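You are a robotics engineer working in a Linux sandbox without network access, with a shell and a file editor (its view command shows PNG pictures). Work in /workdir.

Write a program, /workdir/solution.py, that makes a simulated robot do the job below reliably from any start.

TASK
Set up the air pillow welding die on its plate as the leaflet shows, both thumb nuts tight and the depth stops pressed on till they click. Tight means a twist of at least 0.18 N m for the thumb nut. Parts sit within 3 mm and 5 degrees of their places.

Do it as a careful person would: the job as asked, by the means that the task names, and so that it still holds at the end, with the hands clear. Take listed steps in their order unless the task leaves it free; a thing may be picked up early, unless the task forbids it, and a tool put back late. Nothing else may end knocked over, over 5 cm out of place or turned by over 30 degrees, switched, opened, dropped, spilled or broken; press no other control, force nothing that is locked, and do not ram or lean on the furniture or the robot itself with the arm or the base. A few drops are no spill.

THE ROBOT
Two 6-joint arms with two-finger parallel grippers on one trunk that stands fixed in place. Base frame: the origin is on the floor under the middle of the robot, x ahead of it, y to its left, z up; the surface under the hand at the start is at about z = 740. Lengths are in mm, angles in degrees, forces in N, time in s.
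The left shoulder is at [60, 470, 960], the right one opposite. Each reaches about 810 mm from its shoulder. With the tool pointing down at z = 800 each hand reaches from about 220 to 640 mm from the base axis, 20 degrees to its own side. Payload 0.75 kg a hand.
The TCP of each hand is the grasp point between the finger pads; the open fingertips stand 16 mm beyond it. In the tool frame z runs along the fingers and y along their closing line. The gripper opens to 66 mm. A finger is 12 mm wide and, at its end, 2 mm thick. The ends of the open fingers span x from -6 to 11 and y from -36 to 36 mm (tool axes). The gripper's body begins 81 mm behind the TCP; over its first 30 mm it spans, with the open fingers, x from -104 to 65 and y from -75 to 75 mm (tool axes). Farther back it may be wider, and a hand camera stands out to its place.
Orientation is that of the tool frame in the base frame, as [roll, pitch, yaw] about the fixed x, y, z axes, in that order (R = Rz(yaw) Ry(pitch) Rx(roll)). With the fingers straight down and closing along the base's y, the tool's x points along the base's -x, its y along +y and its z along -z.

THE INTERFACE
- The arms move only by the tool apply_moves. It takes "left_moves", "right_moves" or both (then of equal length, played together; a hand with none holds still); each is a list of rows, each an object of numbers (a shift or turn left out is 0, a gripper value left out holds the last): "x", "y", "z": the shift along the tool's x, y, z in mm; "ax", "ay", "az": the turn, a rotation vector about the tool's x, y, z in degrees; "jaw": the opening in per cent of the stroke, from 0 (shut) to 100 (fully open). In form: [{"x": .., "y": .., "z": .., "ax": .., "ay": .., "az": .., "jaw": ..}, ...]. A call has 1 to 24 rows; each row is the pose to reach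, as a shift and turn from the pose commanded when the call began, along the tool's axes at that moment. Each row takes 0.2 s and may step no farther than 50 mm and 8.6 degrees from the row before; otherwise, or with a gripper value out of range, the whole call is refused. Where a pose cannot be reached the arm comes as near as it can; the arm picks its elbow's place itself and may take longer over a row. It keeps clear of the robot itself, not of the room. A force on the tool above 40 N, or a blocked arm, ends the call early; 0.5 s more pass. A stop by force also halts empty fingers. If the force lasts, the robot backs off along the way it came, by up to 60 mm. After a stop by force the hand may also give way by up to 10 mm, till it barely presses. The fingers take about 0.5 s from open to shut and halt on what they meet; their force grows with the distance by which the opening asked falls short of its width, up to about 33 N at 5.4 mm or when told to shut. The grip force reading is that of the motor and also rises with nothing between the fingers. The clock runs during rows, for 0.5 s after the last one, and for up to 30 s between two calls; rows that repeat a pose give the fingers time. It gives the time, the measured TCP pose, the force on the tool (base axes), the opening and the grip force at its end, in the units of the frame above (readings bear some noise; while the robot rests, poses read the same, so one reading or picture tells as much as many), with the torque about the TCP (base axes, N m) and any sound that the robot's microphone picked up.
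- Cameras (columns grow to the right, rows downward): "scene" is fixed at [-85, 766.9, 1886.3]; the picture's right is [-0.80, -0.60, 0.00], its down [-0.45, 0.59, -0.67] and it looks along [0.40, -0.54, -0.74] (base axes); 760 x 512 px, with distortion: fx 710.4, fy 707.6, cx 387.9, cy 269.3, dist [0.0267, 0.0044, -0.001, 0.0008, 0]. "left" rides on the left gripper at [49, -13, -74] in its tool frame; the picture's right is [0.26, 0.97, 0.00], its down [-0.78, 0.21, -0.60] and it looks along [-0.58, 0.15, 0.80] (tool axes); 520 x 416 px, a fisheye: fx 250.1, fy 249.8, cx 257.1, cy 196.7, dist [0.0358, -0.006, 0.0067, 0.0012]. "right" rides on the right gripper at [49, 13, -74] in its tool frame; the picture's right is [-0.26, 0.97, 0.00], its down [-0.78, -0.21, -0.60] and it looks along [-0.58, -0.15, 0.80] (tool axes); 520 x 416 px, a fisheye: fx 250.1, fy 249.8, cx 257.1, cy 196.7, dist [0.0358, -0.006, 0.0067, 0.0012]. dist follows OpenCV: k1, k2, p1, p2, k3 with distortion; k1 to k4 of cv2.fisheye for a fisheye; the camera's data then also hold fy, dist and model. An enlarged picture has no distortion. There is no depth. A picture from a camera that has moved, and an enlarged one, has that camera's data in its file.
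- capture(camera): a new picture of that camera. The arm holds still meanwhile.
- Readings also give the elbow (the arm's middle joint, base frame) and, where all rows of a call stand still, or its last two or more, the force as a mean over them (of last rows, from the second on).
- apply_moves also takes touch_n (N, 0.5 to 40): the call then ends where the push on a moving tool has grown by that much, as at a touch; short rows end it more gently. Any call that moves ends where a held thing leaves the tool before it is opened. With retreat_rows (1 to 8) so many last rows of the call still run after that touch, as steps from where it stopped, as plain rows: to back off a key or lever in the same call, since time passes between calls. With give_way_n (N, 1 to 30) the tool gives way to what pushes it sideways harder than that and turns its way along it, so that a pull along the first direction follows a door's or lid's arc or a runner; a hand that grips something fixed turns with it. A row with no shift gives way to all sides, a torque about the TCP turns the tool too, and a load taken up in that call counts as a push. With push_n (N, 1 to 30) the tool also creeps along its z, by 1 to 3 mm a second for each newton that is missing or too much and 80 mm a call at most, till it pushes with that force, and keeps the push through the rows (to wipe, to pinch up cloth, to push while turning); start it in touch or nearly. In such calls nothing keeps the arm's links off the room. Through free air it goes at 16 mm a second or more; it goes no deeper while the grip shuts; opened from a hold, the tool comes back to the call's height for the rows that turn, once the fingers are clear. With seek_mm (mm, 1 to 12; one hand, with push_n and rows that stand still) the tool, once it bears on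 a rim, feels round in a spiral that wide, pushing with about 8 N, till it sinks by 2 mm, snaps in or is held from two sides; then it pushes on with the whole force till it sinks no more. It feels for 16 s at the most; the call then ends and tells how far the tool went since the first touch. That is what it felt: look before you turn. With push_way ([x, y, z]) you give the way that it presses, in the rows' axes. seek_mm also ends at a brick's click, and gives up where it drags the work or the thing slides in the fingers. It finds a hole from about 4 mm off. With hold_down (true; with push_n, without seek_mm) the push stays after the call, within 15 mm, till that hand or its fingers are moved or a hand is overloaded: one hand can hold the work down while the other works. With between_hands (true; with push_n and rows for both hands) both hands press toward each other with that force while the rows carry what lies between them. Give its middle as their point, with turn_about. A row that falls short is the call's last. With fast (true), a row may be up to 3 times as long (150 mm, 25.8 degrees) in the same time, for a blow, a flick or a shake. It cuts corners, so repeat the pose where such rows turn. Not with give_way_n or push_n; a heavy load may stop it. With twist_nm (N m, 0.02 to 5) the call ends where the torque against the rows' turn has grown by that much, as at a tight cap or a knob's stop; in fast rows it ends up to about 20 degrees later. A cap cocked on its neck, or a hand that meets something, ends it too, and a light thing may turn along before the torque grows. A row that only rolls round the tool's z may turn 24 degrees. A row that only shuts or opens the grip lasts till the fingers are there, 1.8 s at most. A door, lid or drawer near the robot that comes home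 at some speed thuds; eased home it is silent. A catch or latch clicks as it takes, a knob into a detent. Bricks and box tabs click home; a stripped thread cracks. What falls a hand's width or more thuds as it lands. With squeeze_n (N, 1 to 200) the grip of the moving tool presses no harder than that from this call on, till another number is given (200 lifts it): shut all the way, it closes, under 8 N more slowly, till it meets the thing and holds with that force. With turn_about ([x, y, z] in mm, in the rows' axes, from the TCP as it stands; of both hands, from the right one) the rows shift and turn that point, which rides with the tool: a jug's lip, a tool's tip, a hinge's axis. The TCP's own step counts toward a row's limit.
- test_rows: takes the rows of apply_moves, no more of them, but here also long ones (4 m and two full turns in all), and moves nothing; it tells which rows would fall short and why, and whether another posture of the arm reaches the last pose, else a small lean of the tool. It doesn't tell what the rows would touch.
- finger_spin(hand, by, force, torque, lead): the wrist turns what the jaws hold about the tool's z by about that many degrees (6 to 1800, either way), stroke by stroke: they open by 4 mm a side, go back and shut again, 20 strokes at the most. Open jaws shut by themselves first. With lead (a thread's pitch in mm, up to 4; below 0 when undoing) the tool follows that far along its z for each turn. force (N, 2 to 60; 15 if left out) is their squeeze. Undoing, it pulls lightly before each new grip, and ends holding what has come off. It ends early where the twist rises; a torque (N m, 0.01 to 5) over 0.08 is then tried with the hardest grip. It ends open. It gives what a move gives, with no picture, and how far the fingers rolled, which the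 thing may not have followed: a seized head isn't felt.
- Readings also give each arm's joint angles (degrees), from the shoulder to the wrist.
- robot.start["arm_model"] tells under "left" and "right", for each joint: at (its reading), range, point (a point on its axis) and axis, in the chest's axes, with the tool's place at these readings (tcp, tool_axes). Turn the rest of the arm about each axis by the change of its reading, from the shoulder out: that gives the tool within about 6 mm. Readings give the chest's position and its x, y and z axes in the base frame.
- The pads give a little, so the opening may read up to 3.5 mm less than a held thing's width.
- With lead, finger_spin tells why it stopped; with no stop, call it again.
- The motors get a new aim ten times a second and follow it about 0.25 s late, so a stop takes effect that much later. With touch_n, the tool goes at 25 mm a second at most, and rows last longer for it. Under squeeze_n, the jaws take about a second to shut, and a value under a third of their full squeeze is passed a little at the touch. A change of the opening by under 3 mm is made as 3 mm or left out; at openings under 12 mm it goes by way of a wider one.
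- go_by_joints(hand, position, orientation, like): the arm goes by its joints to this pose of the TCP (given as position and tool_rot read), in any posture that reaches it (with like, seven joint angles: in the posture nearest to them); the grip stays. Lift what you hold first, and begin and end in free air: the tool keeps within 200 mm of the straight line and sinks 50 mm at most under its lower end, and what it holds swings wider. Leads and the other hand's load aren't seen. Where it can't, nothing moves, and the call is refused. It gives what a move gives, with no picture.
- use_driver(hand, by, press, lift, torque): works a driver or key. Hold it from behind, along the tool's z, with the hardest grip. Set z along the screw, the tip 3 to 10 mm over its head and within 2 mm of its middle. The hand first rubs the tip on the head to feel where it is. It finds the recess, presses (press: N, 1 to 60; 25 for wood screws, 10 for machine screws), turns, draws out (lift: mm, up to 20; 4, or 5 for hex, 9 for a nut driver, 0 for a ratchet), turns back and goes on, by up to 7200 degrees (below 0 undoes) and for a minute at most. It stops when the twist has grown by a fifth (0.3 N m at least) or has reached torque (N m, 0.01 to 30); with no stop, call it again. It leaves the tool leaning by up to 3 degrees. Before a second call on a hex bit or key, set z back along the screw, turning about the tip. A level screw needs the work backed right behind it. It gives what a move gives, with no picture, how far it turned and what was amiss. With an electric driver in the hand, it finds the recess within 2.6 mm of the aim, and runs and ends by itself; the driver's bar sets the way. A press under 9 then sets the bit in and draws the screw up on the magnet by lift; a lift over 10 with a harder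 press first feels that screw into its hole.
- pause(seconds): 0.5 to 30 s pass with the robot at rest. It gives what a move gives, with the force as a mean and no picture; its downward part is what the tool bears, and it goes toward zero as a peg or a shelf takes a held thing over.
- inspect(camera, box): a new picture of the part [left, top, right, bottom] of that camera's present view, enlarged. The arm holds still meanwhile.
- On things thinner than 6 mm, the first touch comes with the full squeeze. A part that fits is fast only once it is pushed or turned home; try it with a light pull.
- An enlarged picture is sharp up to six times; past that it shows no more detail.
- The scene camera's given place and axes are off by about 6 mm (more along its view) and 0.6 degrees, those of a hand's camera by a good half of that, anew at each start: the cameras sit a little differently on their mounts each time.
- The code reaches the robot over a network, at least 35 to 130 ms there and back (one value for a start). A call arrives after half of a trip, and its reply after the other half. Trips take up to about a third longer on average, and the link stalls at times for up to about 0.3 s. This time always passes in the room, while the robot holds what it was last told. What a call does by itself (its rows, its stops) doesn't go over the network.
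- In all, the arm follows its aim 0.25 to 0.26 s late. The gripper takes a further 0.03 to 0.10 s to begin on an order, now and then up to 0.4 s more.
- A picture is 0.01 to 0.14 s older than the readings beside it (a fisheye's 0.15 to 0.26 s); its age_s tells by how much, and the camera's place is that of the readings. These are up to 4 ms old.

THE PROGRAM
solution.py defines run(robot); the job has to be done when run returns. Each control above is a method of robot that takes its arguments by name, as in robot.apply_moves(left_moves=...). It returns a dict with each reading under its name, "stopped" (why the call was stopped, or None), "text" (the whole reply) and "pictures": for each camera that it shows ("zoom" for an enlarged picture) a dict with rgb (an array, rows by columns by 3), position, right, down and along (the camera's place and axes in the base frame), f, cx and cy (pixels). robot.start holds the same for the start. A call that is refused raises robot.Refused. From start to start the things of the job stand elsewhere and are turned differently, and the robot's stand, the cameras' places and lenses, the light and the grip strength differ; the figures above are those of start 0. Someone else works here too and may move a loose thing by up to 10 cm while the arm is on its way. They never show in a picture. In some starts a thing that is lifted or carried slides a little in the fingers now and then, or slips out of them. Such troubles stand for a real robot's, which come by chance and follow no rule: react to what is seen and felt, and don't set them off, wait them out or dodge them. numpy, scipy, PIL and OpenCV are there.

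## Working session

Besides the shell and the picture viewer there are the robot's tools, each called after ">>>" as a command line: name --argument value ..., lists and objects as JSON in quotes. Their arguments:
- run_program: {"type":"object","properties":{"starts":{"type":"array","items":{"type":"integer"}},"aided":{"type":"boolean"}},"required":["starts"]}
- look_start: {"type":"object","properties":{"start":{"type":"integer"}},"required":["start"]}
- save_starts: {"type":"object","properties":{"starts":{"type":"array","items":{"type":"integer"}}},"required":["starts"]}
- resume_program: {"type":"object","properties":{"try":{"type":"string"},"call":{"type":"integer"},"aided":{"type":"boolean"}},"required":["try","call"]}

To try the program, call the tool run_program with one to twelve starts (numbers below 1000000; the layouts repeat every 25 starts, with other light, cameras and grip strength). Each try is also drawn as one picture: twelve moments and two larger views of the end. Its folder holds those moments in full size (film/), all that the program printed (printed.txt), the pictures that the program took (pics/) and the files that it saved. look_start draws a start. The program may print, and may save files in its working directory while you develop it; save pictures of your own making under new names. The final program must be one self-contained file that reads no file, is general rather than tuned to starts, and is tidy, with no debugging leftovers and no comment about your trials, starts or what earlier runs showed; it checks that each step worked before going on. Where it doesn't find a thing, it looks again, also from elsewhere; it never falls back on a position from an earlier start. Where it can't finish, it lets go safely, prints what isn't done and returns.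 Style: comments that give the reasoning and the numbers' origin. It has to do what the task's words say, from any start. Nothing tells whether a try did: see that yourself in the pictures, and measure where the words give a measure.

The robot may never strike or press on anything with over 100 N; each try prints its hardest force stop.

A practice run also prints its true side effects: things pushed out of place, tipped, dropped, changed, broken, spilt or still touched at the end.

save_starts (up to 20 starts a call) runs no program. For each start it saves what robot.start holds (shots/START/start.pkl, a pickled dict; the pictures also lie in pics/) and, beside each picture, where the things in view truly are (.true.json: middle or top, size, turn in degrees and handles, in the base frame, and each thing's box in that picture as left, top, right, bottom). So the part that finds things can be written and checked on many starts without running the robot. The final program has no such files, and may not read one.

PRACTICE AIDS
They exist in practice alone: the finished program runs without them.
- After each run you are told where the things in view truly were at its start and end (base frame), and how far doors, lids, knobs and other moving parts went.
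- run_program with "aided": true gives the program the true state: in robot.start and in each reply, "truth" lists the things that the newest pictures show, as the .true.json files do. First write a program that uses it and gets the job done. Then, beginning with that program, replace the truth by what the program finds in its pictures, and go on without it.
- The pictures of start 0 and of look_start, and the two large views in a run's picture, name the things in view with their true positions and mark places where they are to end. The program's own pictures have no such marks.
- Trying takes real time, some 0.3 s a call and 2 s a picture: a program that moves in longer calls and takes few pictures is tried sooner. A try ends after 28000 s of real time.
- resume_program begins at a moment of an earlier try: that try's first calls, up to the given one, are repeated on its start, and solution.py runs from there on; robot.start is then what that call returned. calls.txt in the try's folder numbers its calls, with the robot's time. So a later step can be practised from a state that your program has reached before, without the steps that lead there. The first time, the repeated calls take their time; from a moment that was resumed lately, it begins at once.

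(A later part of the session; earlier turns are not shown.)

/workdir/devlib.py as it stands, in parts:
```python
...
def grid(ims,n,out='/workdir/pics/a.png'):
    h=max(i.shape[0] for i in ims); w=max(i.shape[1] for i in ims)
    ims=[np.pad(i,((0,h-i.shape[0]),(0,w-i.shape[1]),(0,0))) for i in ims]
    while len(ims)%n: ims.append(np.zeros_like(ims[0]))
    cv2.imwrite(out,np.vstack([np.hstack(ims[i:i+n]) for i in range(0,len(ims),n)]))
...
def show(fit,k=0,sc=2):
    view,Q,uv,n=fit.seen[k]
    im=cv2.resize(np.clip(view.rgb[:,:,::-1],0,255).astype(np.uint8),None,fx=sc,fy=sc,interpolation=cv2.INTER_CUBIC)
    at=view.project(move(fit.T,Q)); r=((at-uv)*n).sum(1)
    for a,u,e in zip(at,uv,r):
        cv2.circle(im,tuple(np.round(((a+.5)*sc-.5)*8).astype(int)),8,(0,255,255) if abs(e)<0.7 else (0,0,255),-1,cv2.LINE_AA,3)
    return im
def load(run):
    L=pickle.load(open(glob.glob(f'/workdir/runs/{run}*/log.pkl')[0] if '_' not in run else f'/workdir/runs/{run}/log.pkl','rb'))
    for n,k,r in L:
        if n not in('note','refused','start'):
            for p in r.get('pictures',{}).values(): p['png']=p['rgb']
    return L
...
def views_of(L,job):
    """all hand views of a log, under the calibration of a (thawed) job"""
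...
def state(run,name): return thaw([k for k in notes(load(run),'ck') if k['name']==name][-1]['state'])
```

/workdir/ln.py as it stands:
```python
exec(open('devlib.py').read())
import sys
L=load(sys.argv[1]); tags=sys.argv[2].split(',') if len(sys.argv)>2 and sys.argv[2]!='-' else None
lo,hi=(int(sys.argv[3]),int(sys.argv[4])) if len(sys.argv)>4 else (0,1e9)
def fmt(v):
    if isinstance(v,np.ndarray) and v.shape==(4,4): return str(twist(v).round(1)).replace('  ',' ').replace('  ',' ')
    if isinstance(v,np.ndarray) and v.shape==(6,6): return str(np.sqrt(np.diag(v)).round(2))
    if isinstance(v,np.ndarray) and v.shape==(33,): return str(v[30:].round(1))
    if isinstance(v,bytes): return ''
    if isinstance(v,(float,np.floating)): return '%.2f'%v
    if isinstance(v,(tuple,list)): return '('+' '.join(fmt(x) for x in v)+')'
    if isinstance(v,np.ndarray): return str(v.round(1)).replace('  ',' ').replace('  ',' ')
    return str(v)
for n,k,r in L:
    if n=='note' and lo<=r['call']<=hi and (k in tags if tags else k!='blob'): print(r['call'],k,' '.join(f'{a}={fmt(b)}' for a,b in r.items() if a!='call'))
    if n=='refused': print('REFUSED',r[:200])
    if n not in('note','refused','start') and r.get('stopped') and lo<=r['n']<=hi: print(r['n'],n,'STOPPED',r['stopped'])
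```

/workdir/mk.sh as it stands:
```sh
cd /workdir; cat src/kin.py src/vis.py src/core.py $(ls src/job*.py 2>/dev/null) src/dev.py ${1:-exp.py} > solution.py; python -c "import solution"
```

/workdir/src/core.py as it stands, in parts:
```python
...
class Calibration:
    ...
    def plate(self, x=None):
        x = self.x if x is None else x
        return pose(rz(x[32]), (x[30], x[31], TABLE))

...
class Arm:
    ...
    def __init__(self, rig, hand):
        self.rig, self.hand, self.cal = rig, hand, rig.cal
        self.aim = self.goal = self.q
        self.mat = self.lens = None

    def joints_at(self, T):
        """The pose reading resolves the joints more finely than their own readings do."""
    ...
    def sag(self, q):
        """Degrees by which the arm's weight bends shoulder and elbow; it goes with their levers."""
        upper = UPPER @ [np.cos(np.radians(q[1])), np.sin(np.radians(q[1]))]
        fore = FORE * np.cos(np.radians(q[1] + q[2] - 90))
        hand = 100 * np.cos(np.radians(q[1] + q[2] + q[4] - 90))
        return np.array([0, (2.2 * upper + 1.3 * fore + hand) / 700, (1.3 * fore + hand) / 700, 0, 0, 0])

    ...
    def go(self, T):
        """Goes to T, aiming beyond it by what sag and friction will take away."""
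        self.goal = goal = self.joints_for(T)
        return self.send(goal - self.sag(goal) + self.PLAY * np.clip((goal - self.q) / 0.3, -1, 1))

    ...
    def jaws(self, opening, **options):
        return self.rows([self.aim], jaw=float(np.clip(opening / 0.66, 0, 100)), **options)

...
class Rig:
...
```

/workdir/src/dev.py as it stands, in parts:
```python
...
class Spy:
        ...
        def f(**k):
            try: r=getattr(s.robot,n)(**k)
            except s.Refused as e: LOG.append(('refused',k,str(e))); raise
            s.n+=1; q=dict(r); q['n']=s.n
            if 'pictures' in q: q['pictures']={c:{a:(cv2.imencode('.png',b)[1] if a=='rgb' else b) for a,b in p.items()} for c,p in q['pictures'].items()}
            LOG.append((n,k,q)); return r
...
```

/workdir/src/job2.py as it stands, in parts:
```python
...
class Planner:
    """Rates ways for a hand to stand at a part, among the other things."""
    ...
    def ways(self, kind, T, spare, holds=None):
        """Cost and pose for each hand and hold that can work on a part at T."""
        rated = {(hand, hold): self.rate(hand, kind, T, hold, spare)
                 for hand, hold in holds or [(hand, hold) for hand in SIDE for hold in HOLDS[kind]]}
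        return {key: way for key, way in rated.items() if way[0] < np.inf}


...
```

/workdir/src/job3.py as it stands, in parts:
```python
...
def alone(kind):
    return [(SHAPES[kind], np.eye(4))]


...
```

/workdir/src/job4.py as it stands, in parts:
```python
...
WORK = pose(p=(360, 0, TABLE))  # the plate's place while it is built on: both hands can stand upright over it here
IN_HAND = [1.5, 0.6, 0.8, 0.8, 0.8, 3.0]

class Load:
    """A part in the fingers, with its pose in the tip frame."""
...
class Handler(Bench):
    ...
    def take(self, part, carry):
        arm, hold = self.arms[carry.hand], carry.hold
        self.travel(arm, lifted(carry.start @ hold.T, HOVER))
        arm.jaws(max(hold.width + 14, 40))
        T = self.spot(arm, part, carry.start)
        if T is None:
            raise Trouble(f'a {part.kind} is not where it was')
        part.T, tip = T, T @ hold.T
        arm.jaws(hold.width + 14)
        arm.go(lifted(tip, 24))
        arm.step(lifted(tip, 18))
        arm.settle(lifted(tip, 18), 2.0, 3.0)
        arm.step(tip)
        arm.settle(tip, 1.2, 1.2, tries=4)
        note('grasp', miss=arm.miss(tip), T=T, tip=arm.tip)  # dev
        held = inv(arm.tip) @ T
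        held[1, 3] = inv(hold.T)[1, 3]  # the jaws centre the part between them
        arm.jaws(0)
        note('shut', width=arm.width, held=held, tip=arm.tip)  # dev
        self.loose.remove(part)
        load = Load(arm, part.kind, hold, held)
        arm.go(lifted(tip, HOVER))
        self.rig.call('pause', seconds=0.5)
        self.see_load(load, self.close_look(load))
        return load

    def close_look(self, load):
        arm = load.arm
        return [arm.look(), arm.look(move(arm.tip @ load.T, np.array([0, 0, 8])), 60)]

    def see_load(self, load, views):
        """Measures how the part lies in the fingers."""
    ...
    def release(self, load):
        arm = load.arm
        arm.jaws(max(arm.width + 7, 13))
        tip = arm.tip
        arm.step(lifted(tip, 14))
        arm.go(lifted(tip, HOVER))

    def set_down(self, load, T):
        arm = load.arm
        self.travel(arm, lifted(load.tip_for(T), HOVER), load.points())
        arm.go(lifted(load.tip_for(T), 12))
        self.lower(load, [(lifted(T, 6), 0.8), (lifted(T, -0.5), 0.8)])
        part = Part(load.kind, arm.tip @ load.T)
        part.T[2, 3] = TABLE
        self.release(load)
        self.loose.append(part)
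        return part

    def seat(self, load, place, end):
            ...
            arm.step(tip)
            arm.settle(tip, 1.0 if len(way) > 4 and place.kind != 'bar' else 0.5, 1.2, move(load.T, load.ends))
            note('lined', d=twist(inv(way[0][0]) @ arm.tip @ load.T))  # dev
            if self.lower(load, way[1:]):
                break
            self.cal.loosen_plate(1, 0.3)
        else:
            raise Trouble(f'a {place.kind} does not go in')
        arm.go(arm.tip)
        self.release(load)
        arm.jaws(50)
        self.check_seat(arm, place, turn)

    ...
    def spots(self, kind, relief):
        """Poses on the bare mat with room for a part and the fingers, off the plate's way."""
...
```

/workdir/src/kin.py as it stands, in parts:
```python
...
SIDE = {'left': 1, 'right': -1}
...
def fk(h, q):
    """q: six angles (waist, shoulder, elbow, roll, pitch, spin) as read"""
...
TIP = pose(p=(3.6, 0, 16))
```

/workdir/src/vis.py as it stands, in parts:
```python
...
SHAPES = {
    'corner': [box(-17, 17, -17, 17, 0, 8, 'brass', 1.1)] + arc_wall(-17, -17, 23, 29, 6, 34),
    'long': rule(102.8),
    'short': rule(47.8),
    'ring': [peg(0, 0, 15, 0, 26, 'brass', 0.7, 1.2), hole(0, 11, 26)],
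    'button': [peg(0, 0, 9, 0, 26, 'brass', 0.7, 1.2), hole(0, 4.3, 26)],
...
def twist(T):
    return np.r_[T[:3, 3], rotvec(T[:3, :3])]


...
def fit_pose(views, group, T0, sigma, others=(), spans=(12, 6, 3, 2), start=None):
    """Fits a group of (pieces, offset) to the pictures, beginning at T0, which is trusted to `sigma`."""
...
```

>>> resume_program --try "016_start1" --call 260

```text
start 1: the program ran to its end; ended at 555 s after 281 calls; force stops 0; side effects: none; picture: runs/019_start1/film.png
truly, at the start (base frame, mm): die plate middle [555.0, 0.0, 759.0], turned -90.0 degrees; corner rule middle [383.0, 369.0, 757.0], turned -58.0 degrees; corner rule middle [537.0, 356.0, 757.0], turned 14.0 degrees; corner rule middle [446.0, -384.0, 757.0], turned -87.0 degrees; corner rule middle [543.0, -428.0, 757.0], turned 66.0 degrees; long rule middle [571.0, 236.0, 757.0], turned -3.0 degrees; short rule middle [424.0, -213.0, 757.0], turned 1.0 degrees; clamp bar middle [450.0, -274.0, 745.0], turned -69.0 degrees; long rule middle [503.0, 298.0, 757.0], turned -1.0 degrees; short rule middle [612.0, -227.0, 757.0], turned 6.0 degrees; clamp bar middle [525.0, -335.0, 745.0], turned -90.0 degrees; valve ring middle [557.0, 446.0, 753.0], turned -114.0 degrees; quilting button middle [474.0, 426.0, 753.0], turned -88.0 degrees; quilting button middle [695.0, 145.0, 753.0], turned -86.0 degrees; quilting button middle [618.0, -289.0, 753.0], turned -123.0 degrees; thumb nut middle [682.0, 340.0, 747.0], turned -123.0 degrees
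truly, at the end (base frame, mm): die plate middle [361.0, -3.0, 759.0], turned -90.0 degrees; corner rule middle [426.0, 119.0, 767.0], turned 0.0 degrees; corner rule middle [294.0, 118.0, 767.0], turned 90.0 degrees; corner rule middle [427.0, -124.0, 767.0], turned -90.0 degrees; corner rule middle [295.0, -124.0, 767.0], turned -180.0 degrees; long rule middle [285.0, -2.0, 767.0], turned -90.0 degrees; short rule middle [424.0, -213.0, 757.0], turned 1.0 degrees; clamp bar middle [450.0, -274.0, 745.0], turned -69.0 degrees; long rule middle [436.0, -1.0, 767.0], turned 90.0 degrees; short rule middle [612.0, -227.0, 757.0], turned 6.0 degrees; clamp bar middle [525.0, -335.0, 745.0], turned -90.0 degrees; valve ring middle [557.0, 446.0, 753.0], turned -114.0 degrees; quilting button middle [474.0, 426.0, 753.0], turned -88.0 degrees; quilting button middle [695.0, 145.0, 753.0], turned -86.0 degrees; quilting button middle [618.0, -289.0, 753.0], turned -123.0 degrees; thumb nut middle [682.0, 340.0, 747.0], turned -123.0 degrees
Traceback (most recent call last):
  File "solution.py", line 1262, in run
    try: exp(Spy(robot,RESUME_CALL))
         ~~~^^^^^^^^^^^^^^^^^^^^^^^^
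  File "solution.py", line 1273, in exp
    while pl.seat is None: b.fill(pl)
                           ~~~~~~^^^^
  File "solution.py", line 1220, in fill
    raise Trouble(f'no {place.kind} can be brought to its place')
<run_path>.Trouble: no short can be brought to its place
```

```bash
cd /workdir; python ln.py 019 plan,lined,lower,seat | cut -c1-110 | sed 's/force=//' | tail -n +14
```

```text
345 seat kind=corner error=[ 0.3 -0.2 2.3 -1.9 -2.4 0.4] share=0.71 count=178
345 plan kind=corner cost=0.09 hand=right tilt=0 relay=False
373 lined d=[ 0.4 -0.7 0.3 -0.1 0. 0.1]
375 lower d=[ 0.3 -0.2 -0.7 -0. -0. 0.1] high=-0.70 (0.90 0.60 1.50)
377 lower d=[-1. -1. 0.2 -0.1 0.2 0.1] high=0.41 (5.90 7.10 -5.40)
379 lower d=[ 0.2 -0.3 -0.6 0.1 0. 0.2] high=-0.61 (-5.10 -5.50 2.30)
381 lower d=[ 0.1 -0.3 1.3 0. 0.1 -0. ] high=1.30 (-5.60 -7.40 5.70)
389 seat kind=corner error=[ 0.3 -0.5 1.9 -2.5 -0.5 0.2] share=0.53 count=123
389 plan kind=corner cost=0.09 hand=right tilt=0 relay=False
418 lined d=[ 0.5 0.1 -0.5 0.1 -0.2 0. ]
420 lower d=[-0.4 0.4 0. 0.2 -0. -0. ] high=0.01 (1.80 2.00 2.10)
422 lower d=[-1.9 -2.6 -0.7 -0. -0.1 0.2] high=-0.28 (-7.80 -5.90 2.20)
424 lower d=[-1.7 -1.7 0.1 -0.1 -0. 0.2] high=0.27 (8.90 7.20 -2.70)
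426 lower d=[-0.7 -1.6 0.8 -0.1 -0. -0. ] high=0.81 (-4.00 -4.50 3.90)
434 seat kind=corner error=[ 1. -0.4 1.5 1.1 0. -0.1] share=0.61 count=123
434 plan kind=long cost=0.59 hand=left tilt=-8 relay=False
463 lined d=[-0.6 -0.2 -0.8 -0.1 -0.1 0. ]
465 lower d=[ 0.8 2. -4.6 0.3 -0.3 -0.1] high=-4.54 (1.50 -1.60 -1.80)
467 lower d=[ 4.1 2.1 -7.3 0.8 -0.8 -0. ] high=-7.10 (-13.60 18.10 -3.50)
469 lower d=[ 3.9 4.2 -14.8 1. -1.5 -0.1] high=-14.79 (14.10 -18.10 -9.80)
471 lower d=[ 2.3 4.2 -6.9 0.5 -0.7 -0.2] high=-7.27 (13.90 -16.40 -9.10)
473 lower d=[ 0.5 2.3 -1.4 0.2 -0.1 -0.1] high=-1.81 (12.00 -14.70 -9.00)
475 lower d=[ 0.4 1.1 -0.8 0. -0.1 0.1] high=-1.00 (-4.60 6.00 2.50)
477 lower d=[ 2.5 -1.2 -4.5 -0.2 -0.2 0.3] high=-4.19 (10.60 -13.20 -7.70)
479 lower d=[ 2.7 -1.2 -3.8 -0. -0.3 0.2] high=-3.63 (-7.20 9.80 -0.10)
481 lower d=[ 2.4 -0.6 0.4 0.1 -0. 0.1] high=0.44 (-12.20 13.00 3.70)
489 seat kind=long error=[ 0. -0.3 3. -3. 0.2 0.1] share=0.71 count=236
489 plan kind=long cost=0.00 hand=left tilt=0 relay=False
515 lined d=[-0.5 0.3 -0.1 0. 0.2 0.2]
517 lower d=[-2. -0.8 -3.7 -0.2 0.4 0.2] high=-3.83 (0.00 -0.90 -1.60)
519 lower d=[-1. -4.1 -8.2 -0.8 0.6 -0.1] high=-8.27 (6.80 -15.20 -8.90)
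521 lower d=[-0.3 -3.3 -5.6 -0.4 0.3 -0.4] high=-5.58 (-4.90 11.50 -2.30)
523 lower d=[-0.9 -4.3 -5.9 -0.4 0.6 -0.5] high=-5.45 (-6.40 10.80 -2.50)
525 lower d=[-0.7 -0.4 -3.4 -0.1 0.2 -0. ] high=-3.29 (-7.90 11.80 -1.80)
527 lower d=[ 1.2 2.9 -0.7 0.2 -0.3 0.1] high=-1.31 (-3.70 5.90 -2.10)
529 lower d=[-0.7 -1.3 -4.1 0. 0.3 0. ] high=-3.79 (-9.00 10.10 -1.80)
531 lower d=[-0.4 -1.5 -4.1 -0.2 0.4 0. ] high=-3.90 (6.90 -13.40 -4.60)
533 lower d=[-0.2 -0.8 0.3 0.1 -0. 0. ] high=0.30 (5.10 -11.60 -1.80)
541 seat kind=long error=[ 0. 0.6 0.1 -3. -0. 0.1] share=0.35 count=108
```

```bash
cd /workdir; cat > t20.py <<'E'
exec(open('devlib.py').read())
from scipy.optimize import least_squares
MASS={'long':.5,'short':.23,'corner':.13,'ring':.07,'button':.04,'bar':.075,'nut':.01,'stop':.01}
def jz(h,q):
    z=fk(h,q)[2,3]-16*0; return np.array([((fk(h,q+.01*e)@TIP)[2,3]-(fk(h,q)@TIP)[2,3])/np.radians(.01) for e in np.eye(6)])
rows=[]
for run in sys.argv[1:]:
    L=load(run)
    class R: start=L[0][2]
    R.start=load('014')[0][2]; rig=Rig(R); m={h:0 for h in SIDE}; kind=None; last=None; prevq={}
    for n,k,r in L:
        if n=='note':
            if k=='plan': kind=r['kind']; hand=r['hand']
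            if k=='shut' and kind: m[hand]=MASS[kind]
            continue
        if n in('refused','start'): continue
        if n=='apply_moves':
            for h in SIDE:
                if k.get(h+'_moves') and k[h+'_moves'][0].get('jaw',0)>0: m[h]=0
        if n=='go_by_joints': h=k['hand']; last=(h,np.delete(k['like'],2),rig.arms[h].q)
        elif n=='pause' and last:
            rig.reading=r; h,aim,q0=last; a=rig.arms[h]; q=a.q
            rows.append(np.r_[q-aim-a.sag(q),q-q0,-m[h]*jz(h,q),m[h]]); last=None
        else: last=None
        if 'left_position' in r: rig.reading=r
X=np.array(rows); print(len(X))
for j in range(6):
    D,mv,tau=X[:,j],X[:,6+j],X[:,12+j]; ok=np.abs(mv)>0.2; s=np.sign(mv)
    A=np.c_[np.ones(len(X)),-s,tau/700,-s*np.abs(tau)/700,-s*np.minimum(np.abs(mv),3)][ok]
    r=least_squares(lambda c:A@c-D[ok],np.zeros(5),loss='cauchy',f_scale=.1); print(j,ok.sum(),r.x,'mad %.3f'%np.median(np.abs(r.fun)))
    for mm in (0,.13,.5):
        for sg in (1,-1):
            k=ok&(X[:,18]==mm)&(s==sg)
            if j in(1,2,4) and k.sum()>2: print('   ',mm,sg,k.sum(),np.percentile(D[k],[20,50,80]))
E
python t20.py 018 019
```

```text
141
0 46 [-0.01  0.3   0.14  0.   -0.06] mad 0.041
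1 106 [-0.    0.62  1.27  0.7   0.03] mad 0.095
    0 1 19 [-0.83 -0.67 -0.55]
    0 -1 8 [0.67 0.74 0.81]
    0.13 1 37 [-0.78 -0.64 -0.53]
    0.13 -1 18 [0.7  0.77 0.89]
    0.5 1 15 [-0.59 -0.45 -0.37]
    0.5 -1 9 [1.01 1.44 1.86]
2 98 [-0.05  0.28  1.71  0.62  0.03] mad 0.119
    0 1 10 [-0.34 -0.27 -0.17]
    0 -1 7 [0.22 0.31 0.41]
    0.13 1 32 [-0.52 -0.4  -0.23]
    0.13 -1 22 [0.28 0.38 0.45]
    0.5 1 11 [-0.5  -0.13  0.08]
    0.5 -1 16 [0.54 0.82 0.97]
3 68 [-0.03  0.02  4.84 -4.11  0.04] mad 0.096
4 127 [ 0.04  0.07 -4.25  6.73 -0.01] mad 0.139
    0 1 9 [-0.08  0.04  0.09]
    0 -1 18 [-0.06  0.06  0.32]
    0.13 1 28 [-0.14  0.01  0.08]
    0.13 -1 44 [-0.02  0.15  0.37]
    0.5 1 14 [-0.36 -0.28 -0.06]
    0.5 -1 14 [-0.12  0.03  0.32]
5 77 [  -0.02    0.14 -101.74 -213.01    0.03] mad 0.121
```

```bash
cd /workdir; python - <<'E'
s=open('src/core.py').read()
s=s.replace("""        return np.array([0, (2.2 * upper + 1.3 * fore + hand) / 700, (1.3 * fore + hand) / 700, 0, 0, 0])""",
"""        elbow = (1.3 + 1.5 * self.mass) * fore + (1 + 3.2 * self.mass) * hand
        return np.array([0, (2.2 + 1.5 * self.mass) * upper + elbow, elbow, 0, 0, 0]) / 700""")
s=s.replace("        self.mat = self.lens = None\n","        self.mat = self.lens = None\n        self.mass = 0.0\n")
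s=s.replace("Degrees by which the arm's weight bends","Degrees by which the weight of arm and load bends")
open('src/core.py','w').write(s)
s=open('src/job4.py').read()
s=s.replace("IN_HAND = [","MASS = {'corner': 0.13, 'long': 0.5, 'short': 0.23, 'ring': 0.07, 'button': 0.04, 'bar': 0.08, 'nut': 0.01, 'stop': 0.01}\nIN_HAND = [")
s=s.replace("        load = Load(arm, part.kind, hold, held)\n","        load, arm.mass = Load(arm, part.kind, hold, held), MASS[part.kind]\n")
s=s.replace("""        arm = load.arm
        arm.jaws(max(arm.width + 7, 13))""","""        arm = load.arm
        arm.mass = 0.0
        arm.go(arm.tip)  # takes the strain off the joints, or the hand would spring aside as it opens
        arm.jaws(max(arm.width + 7, 13))""").replace("        arm.go(arm.tip)\n        self.release(load)","        self.release(load)")
open('src/job4.py','w').write(s)
E
cat > t21.py <<'E'
exec(open('devlib.py').read())
b=state('019','p5'); pl=b.places[6]
for part in [p for p in b.loose if p.kind=='short']:
    relief=b.relief(part); P=Planner(b.cal,relief); f=lambda w:{(k[0][0],k[1].tilt):round(v[0],1) for k,v in w.items()}
    takes=P.ways('short',part.T,14); puts=P.ways('short',b.cal.plate()@pl.T,7); print(f(takes),f(puts))
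    S=list(b.spots('short',relief)); print(len(S))
    for T in S:
        if abs(T[1,3])<60:
            w=P.ways('short',T,14); 
            if len({k[0] for k in w})==2: print(twist(T)[[0,1,5]],f(w))
L=load('019'); V={v.n:v for v in views_of(L,b)}; ims=[]
for i,n in ((1,345),(4,489),(5,541)):
    pl=b.places[i]; f=fit_pose([V[n-1],V[n]],alone(pl.kind),b.cal.plate()@pl.seat,[2,2,2,2,2,3],[(SHAPES['plate'],b.cal.plate())],(8,4,2,2)); ims+=[show(f,0,1),show(f,1,1)]
grid(ims[0::2]+ims[1::2],3)
E
python t21.py
```

```text
{('r', 0): np.float64(0.0), ('r', 8): np.float64(0.3), ('r', -8): np.float64(0.2), ('r', 16): np.float64(0.8), ('r', -16): np.float64(0.6), ('r', 24): np.float64(1.7), ('r', -24): np.float64(1.2), ('r', 32): np.float64(2.8), ('r', -32): np.float64(2.9), ('r', 38): np.float64(3.4), ('r', 44): np.float64(4.3), ('r', 50): np.float64(6.4)} {('l', 0): np.float64(0.0), ('l', 8): np.float64(0.2), ('l', -8): np.float64(0.2), ('l', 16): np.float64(0.7), ('l', -16): np.float64(0.7), ('l', 24): np.float64(1.3), ('l', -24): np.float64(1.3), ('l', 32): np.float64(2.1), ('l', -32): np.float64(2.0), ('l', 38): np.float64(2.8), ('l', 44): np.float64(3.4), ('l', 50): np.float64(5.2)}
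492
[525.   0.  90.] {('l', 32): np.float64(3.2), ('l', -32): np.float64(2.9), ('l', 38): np.float64(3.3), ('l', 44): np.float64(3.8), ('l', 50): np.float64(4.6), ('r', -32): np.float64(3.0), ('r', 38): np.float64(3.3), ('r', 44): np.float64(3.7), ('r', 50): np.float64(4.6)}
{('r', 8): np.float64(0.8), ('r', -8): np.float64(1.8), ('r', 16): np.float64(0.6), ('r', -16): np.float64(1.6), ('r', 24): np.float64(1.3), ('r', -24): np.float64(1.6), ('r', 32): np.float64(2.2), ('r', -32): np.float64(3.2), ('r', 38): np.float64(3.8), ('r', 44): np.float64(5.4), ('r', 50): np.float64(6.2)} {('l', 0): np.float64(0.0), ('l', 8): np.float64(0.2), ('l', -8): np.float64(0.2), ('l', 16): np.float64(0.7), ('l', -16): np.float64(0.7), ('l', 24): np.float64(1.3), ('l', -24): np.float64(1.3), ('l', 32): np.float64(2.1), ('l', -32): np.float64(2.0), ('l', 38): np.float64(2.8), ('l', 44): np.float64(3.4), ('l', 50): np.float64(5.2)}
510
[525.   0.  90.] {('l', 32): np.float64(3.2), ('l', -32): np.float64(2.9), ('l', 38): np.float64(3.3), ('l', 44): np.float64(3.8), ('l', 50): np.float64(4.6), ('r', -32): np.float64(3.0), ('r', 38): np.float64(3.3), ('r', 44): np.float64(3.7), ('r', 50): np.float64(4.6)}
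```

View /workdir/pics/a.png

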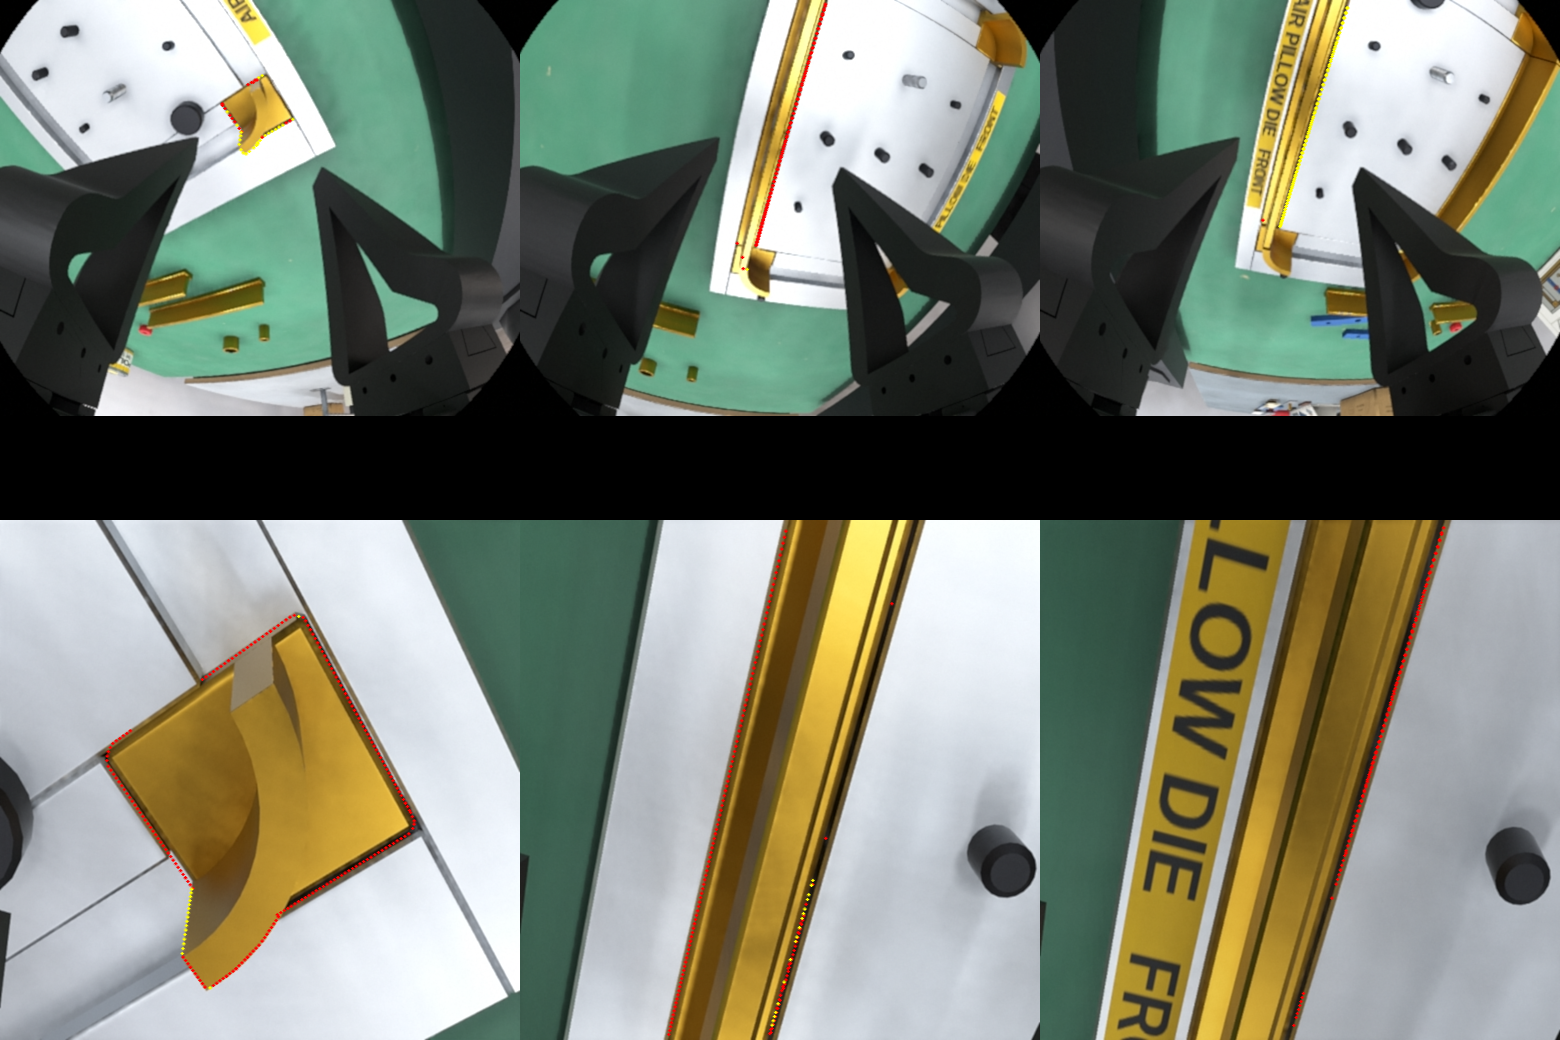

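```bash
cd /workdir && ls && wc -l src/*.py && cat src/kin.py
```

```text
_r.py
an1.py
cal.pkl
devlib.py
exp.py
ln.py
mk.sh
mont.py
pics
res.py
runs
shots
solution.py
src
start0
t1.py
t10.py
t11.py
t12.py
t13.py
t14.py
t15.py
t16.py
t17.py
t18.py
t19.py
t2.py
t20.py
t21.py
t3.py
t4.py
t5.py
t6.py
t7.py
t8.py
t9.py
  236 src/core.py
   39 src/dev.py
   58 src/job1.py
  172 src/job2.py
  159 src/job3.py
  265 src/job4.py
   56 src/kin.py
  284 src/vis.py
 1269 total
import numpy as np, cv2, pickle, time
from scipy.spatial.transform import Rotation as Rot

SIDE = {'left': 1, 'right': -1}
TABLE = 740.0
UPPER = np.array([59.55, 300.0]); FORE = 300.0; HAND = 199.7
def rx(a):
    c, s = np.cos(np.radians(a)), np.sin(np.radians(a)); return np.array([[1, 0, 0], [0, c, -s], [0, s, c]])
def ry(a):
    c, s = np.cos(np.radians(a)), np.sin(np.radians(a)); return np.array([[c, 0, s], [0, 1, 0], [-s, 0, c]])
def rz(a):
    c, s = np.cos(np.radians(a)), np.sin(np.radians(a)); return np.array([[c, -s, 0], [s, c, 0], [0, 0, 1]])
def pose(R=np.eye(3), p=(0, 0, 0)):
    T = np.eye(4); T[:3, :3] = R; T[:3, 3] = p; return T
def inv(T):
    return pose(T[:3, :3].T, -T[:3, :3].T @ T[:3, 3])
def rotvec(R):
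    return np.degrees(Rot.from_matrix(R).as_rotvec())
def rotm(v):
    return cv2.Rodrigues(np.radians(np.asarray(v, float)))[0]
def wrap(a):
    return (a + 180) % 360 - 180
def fk(h, q):
    """q: six angles (waist, shoulder, elbow, roll, pitch, spin) as read"""
    s = SIDE[h]
    R = rz(-s * q[0]) @ ry(q[1])
    p = np.array([60, 470 * s, 960.]) + R @ [UPPER[0], 0, UPPER[1]]
    R = R @ ry(q[2] - 90)
    p = p + R[:, 0] * FORE
    R = R @ rx(-s * q[3]) @ ry(q[4]) @ rx(-s * q[5]) @ ry(90)
    return pose(R, p + R[:, 2] * HAND)
def ik(h, T, flip=False):
    s = SIDE[h]
    w = T[:3, 3] - T[:3, 2] * HAND - [60, 470 * s, 960.]
    d = np.linalg.norm(w); L = np.hypot(*UPPER); off = np.degrees(np.arctan2(*UPPER))
    if d >= L + FORE: return None
    az = np.degrees(np.arctan2(w[1], w[0])); el = np.degrees(np.arctan2(w[2], np.hypot(w[0], w[1])))
    bend = np.degrees(np.arccos((d * d - L * L - FORE ** 2) / (2 * L * FORE)))
    up = np.degrees(np.arccos((d * d + L * L - FORE ** 2) / (2 * L * d)))
    q1 = 90 - off - el - up; q2 = bend + off
    M = (rz(az) @ ry(q1 + q2 - 90)).T @ T[:3, :3] @ ry(-90)
    b = np.degrees(np.arccos(np.clip(M[0, 0], -1, 1)))
    a = np.degrees(np.arctan2(M[1, 0], -M[2, 0])); c = np.degrees(np.arctan2(M[0, 1], M[0, 2]))
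    if flip: a, b, c = wrap(a + 180), -b, wrap(c + 180)
    return np.array([-s * az, q1, q2, -s * a, b, -s * c])
def read_pose(r, h):
    return pose(Rot.from_euler('xyz', r[h + '_tool_rot'], degrees=True).as_matrix(), r[h + '_position'])
def read_q(r, h):
    return np.delete(r[h + '_joint angles'], 2)
def tool(az, tilt, over=False):
    """fingers lean toward azimuth az by tilt; over: camera on top"""
    R = rz(az) @ ry(180 - tilt)
    return R @ rz(180) if over else R
def reach(h, T):
    return np.linalg.norm(T[:3, 3] - T[:3, 2] * HAND - [60, 470 * SIDE[h], 960.])
TIP = pose(p=(3.6, 0, 16))
```

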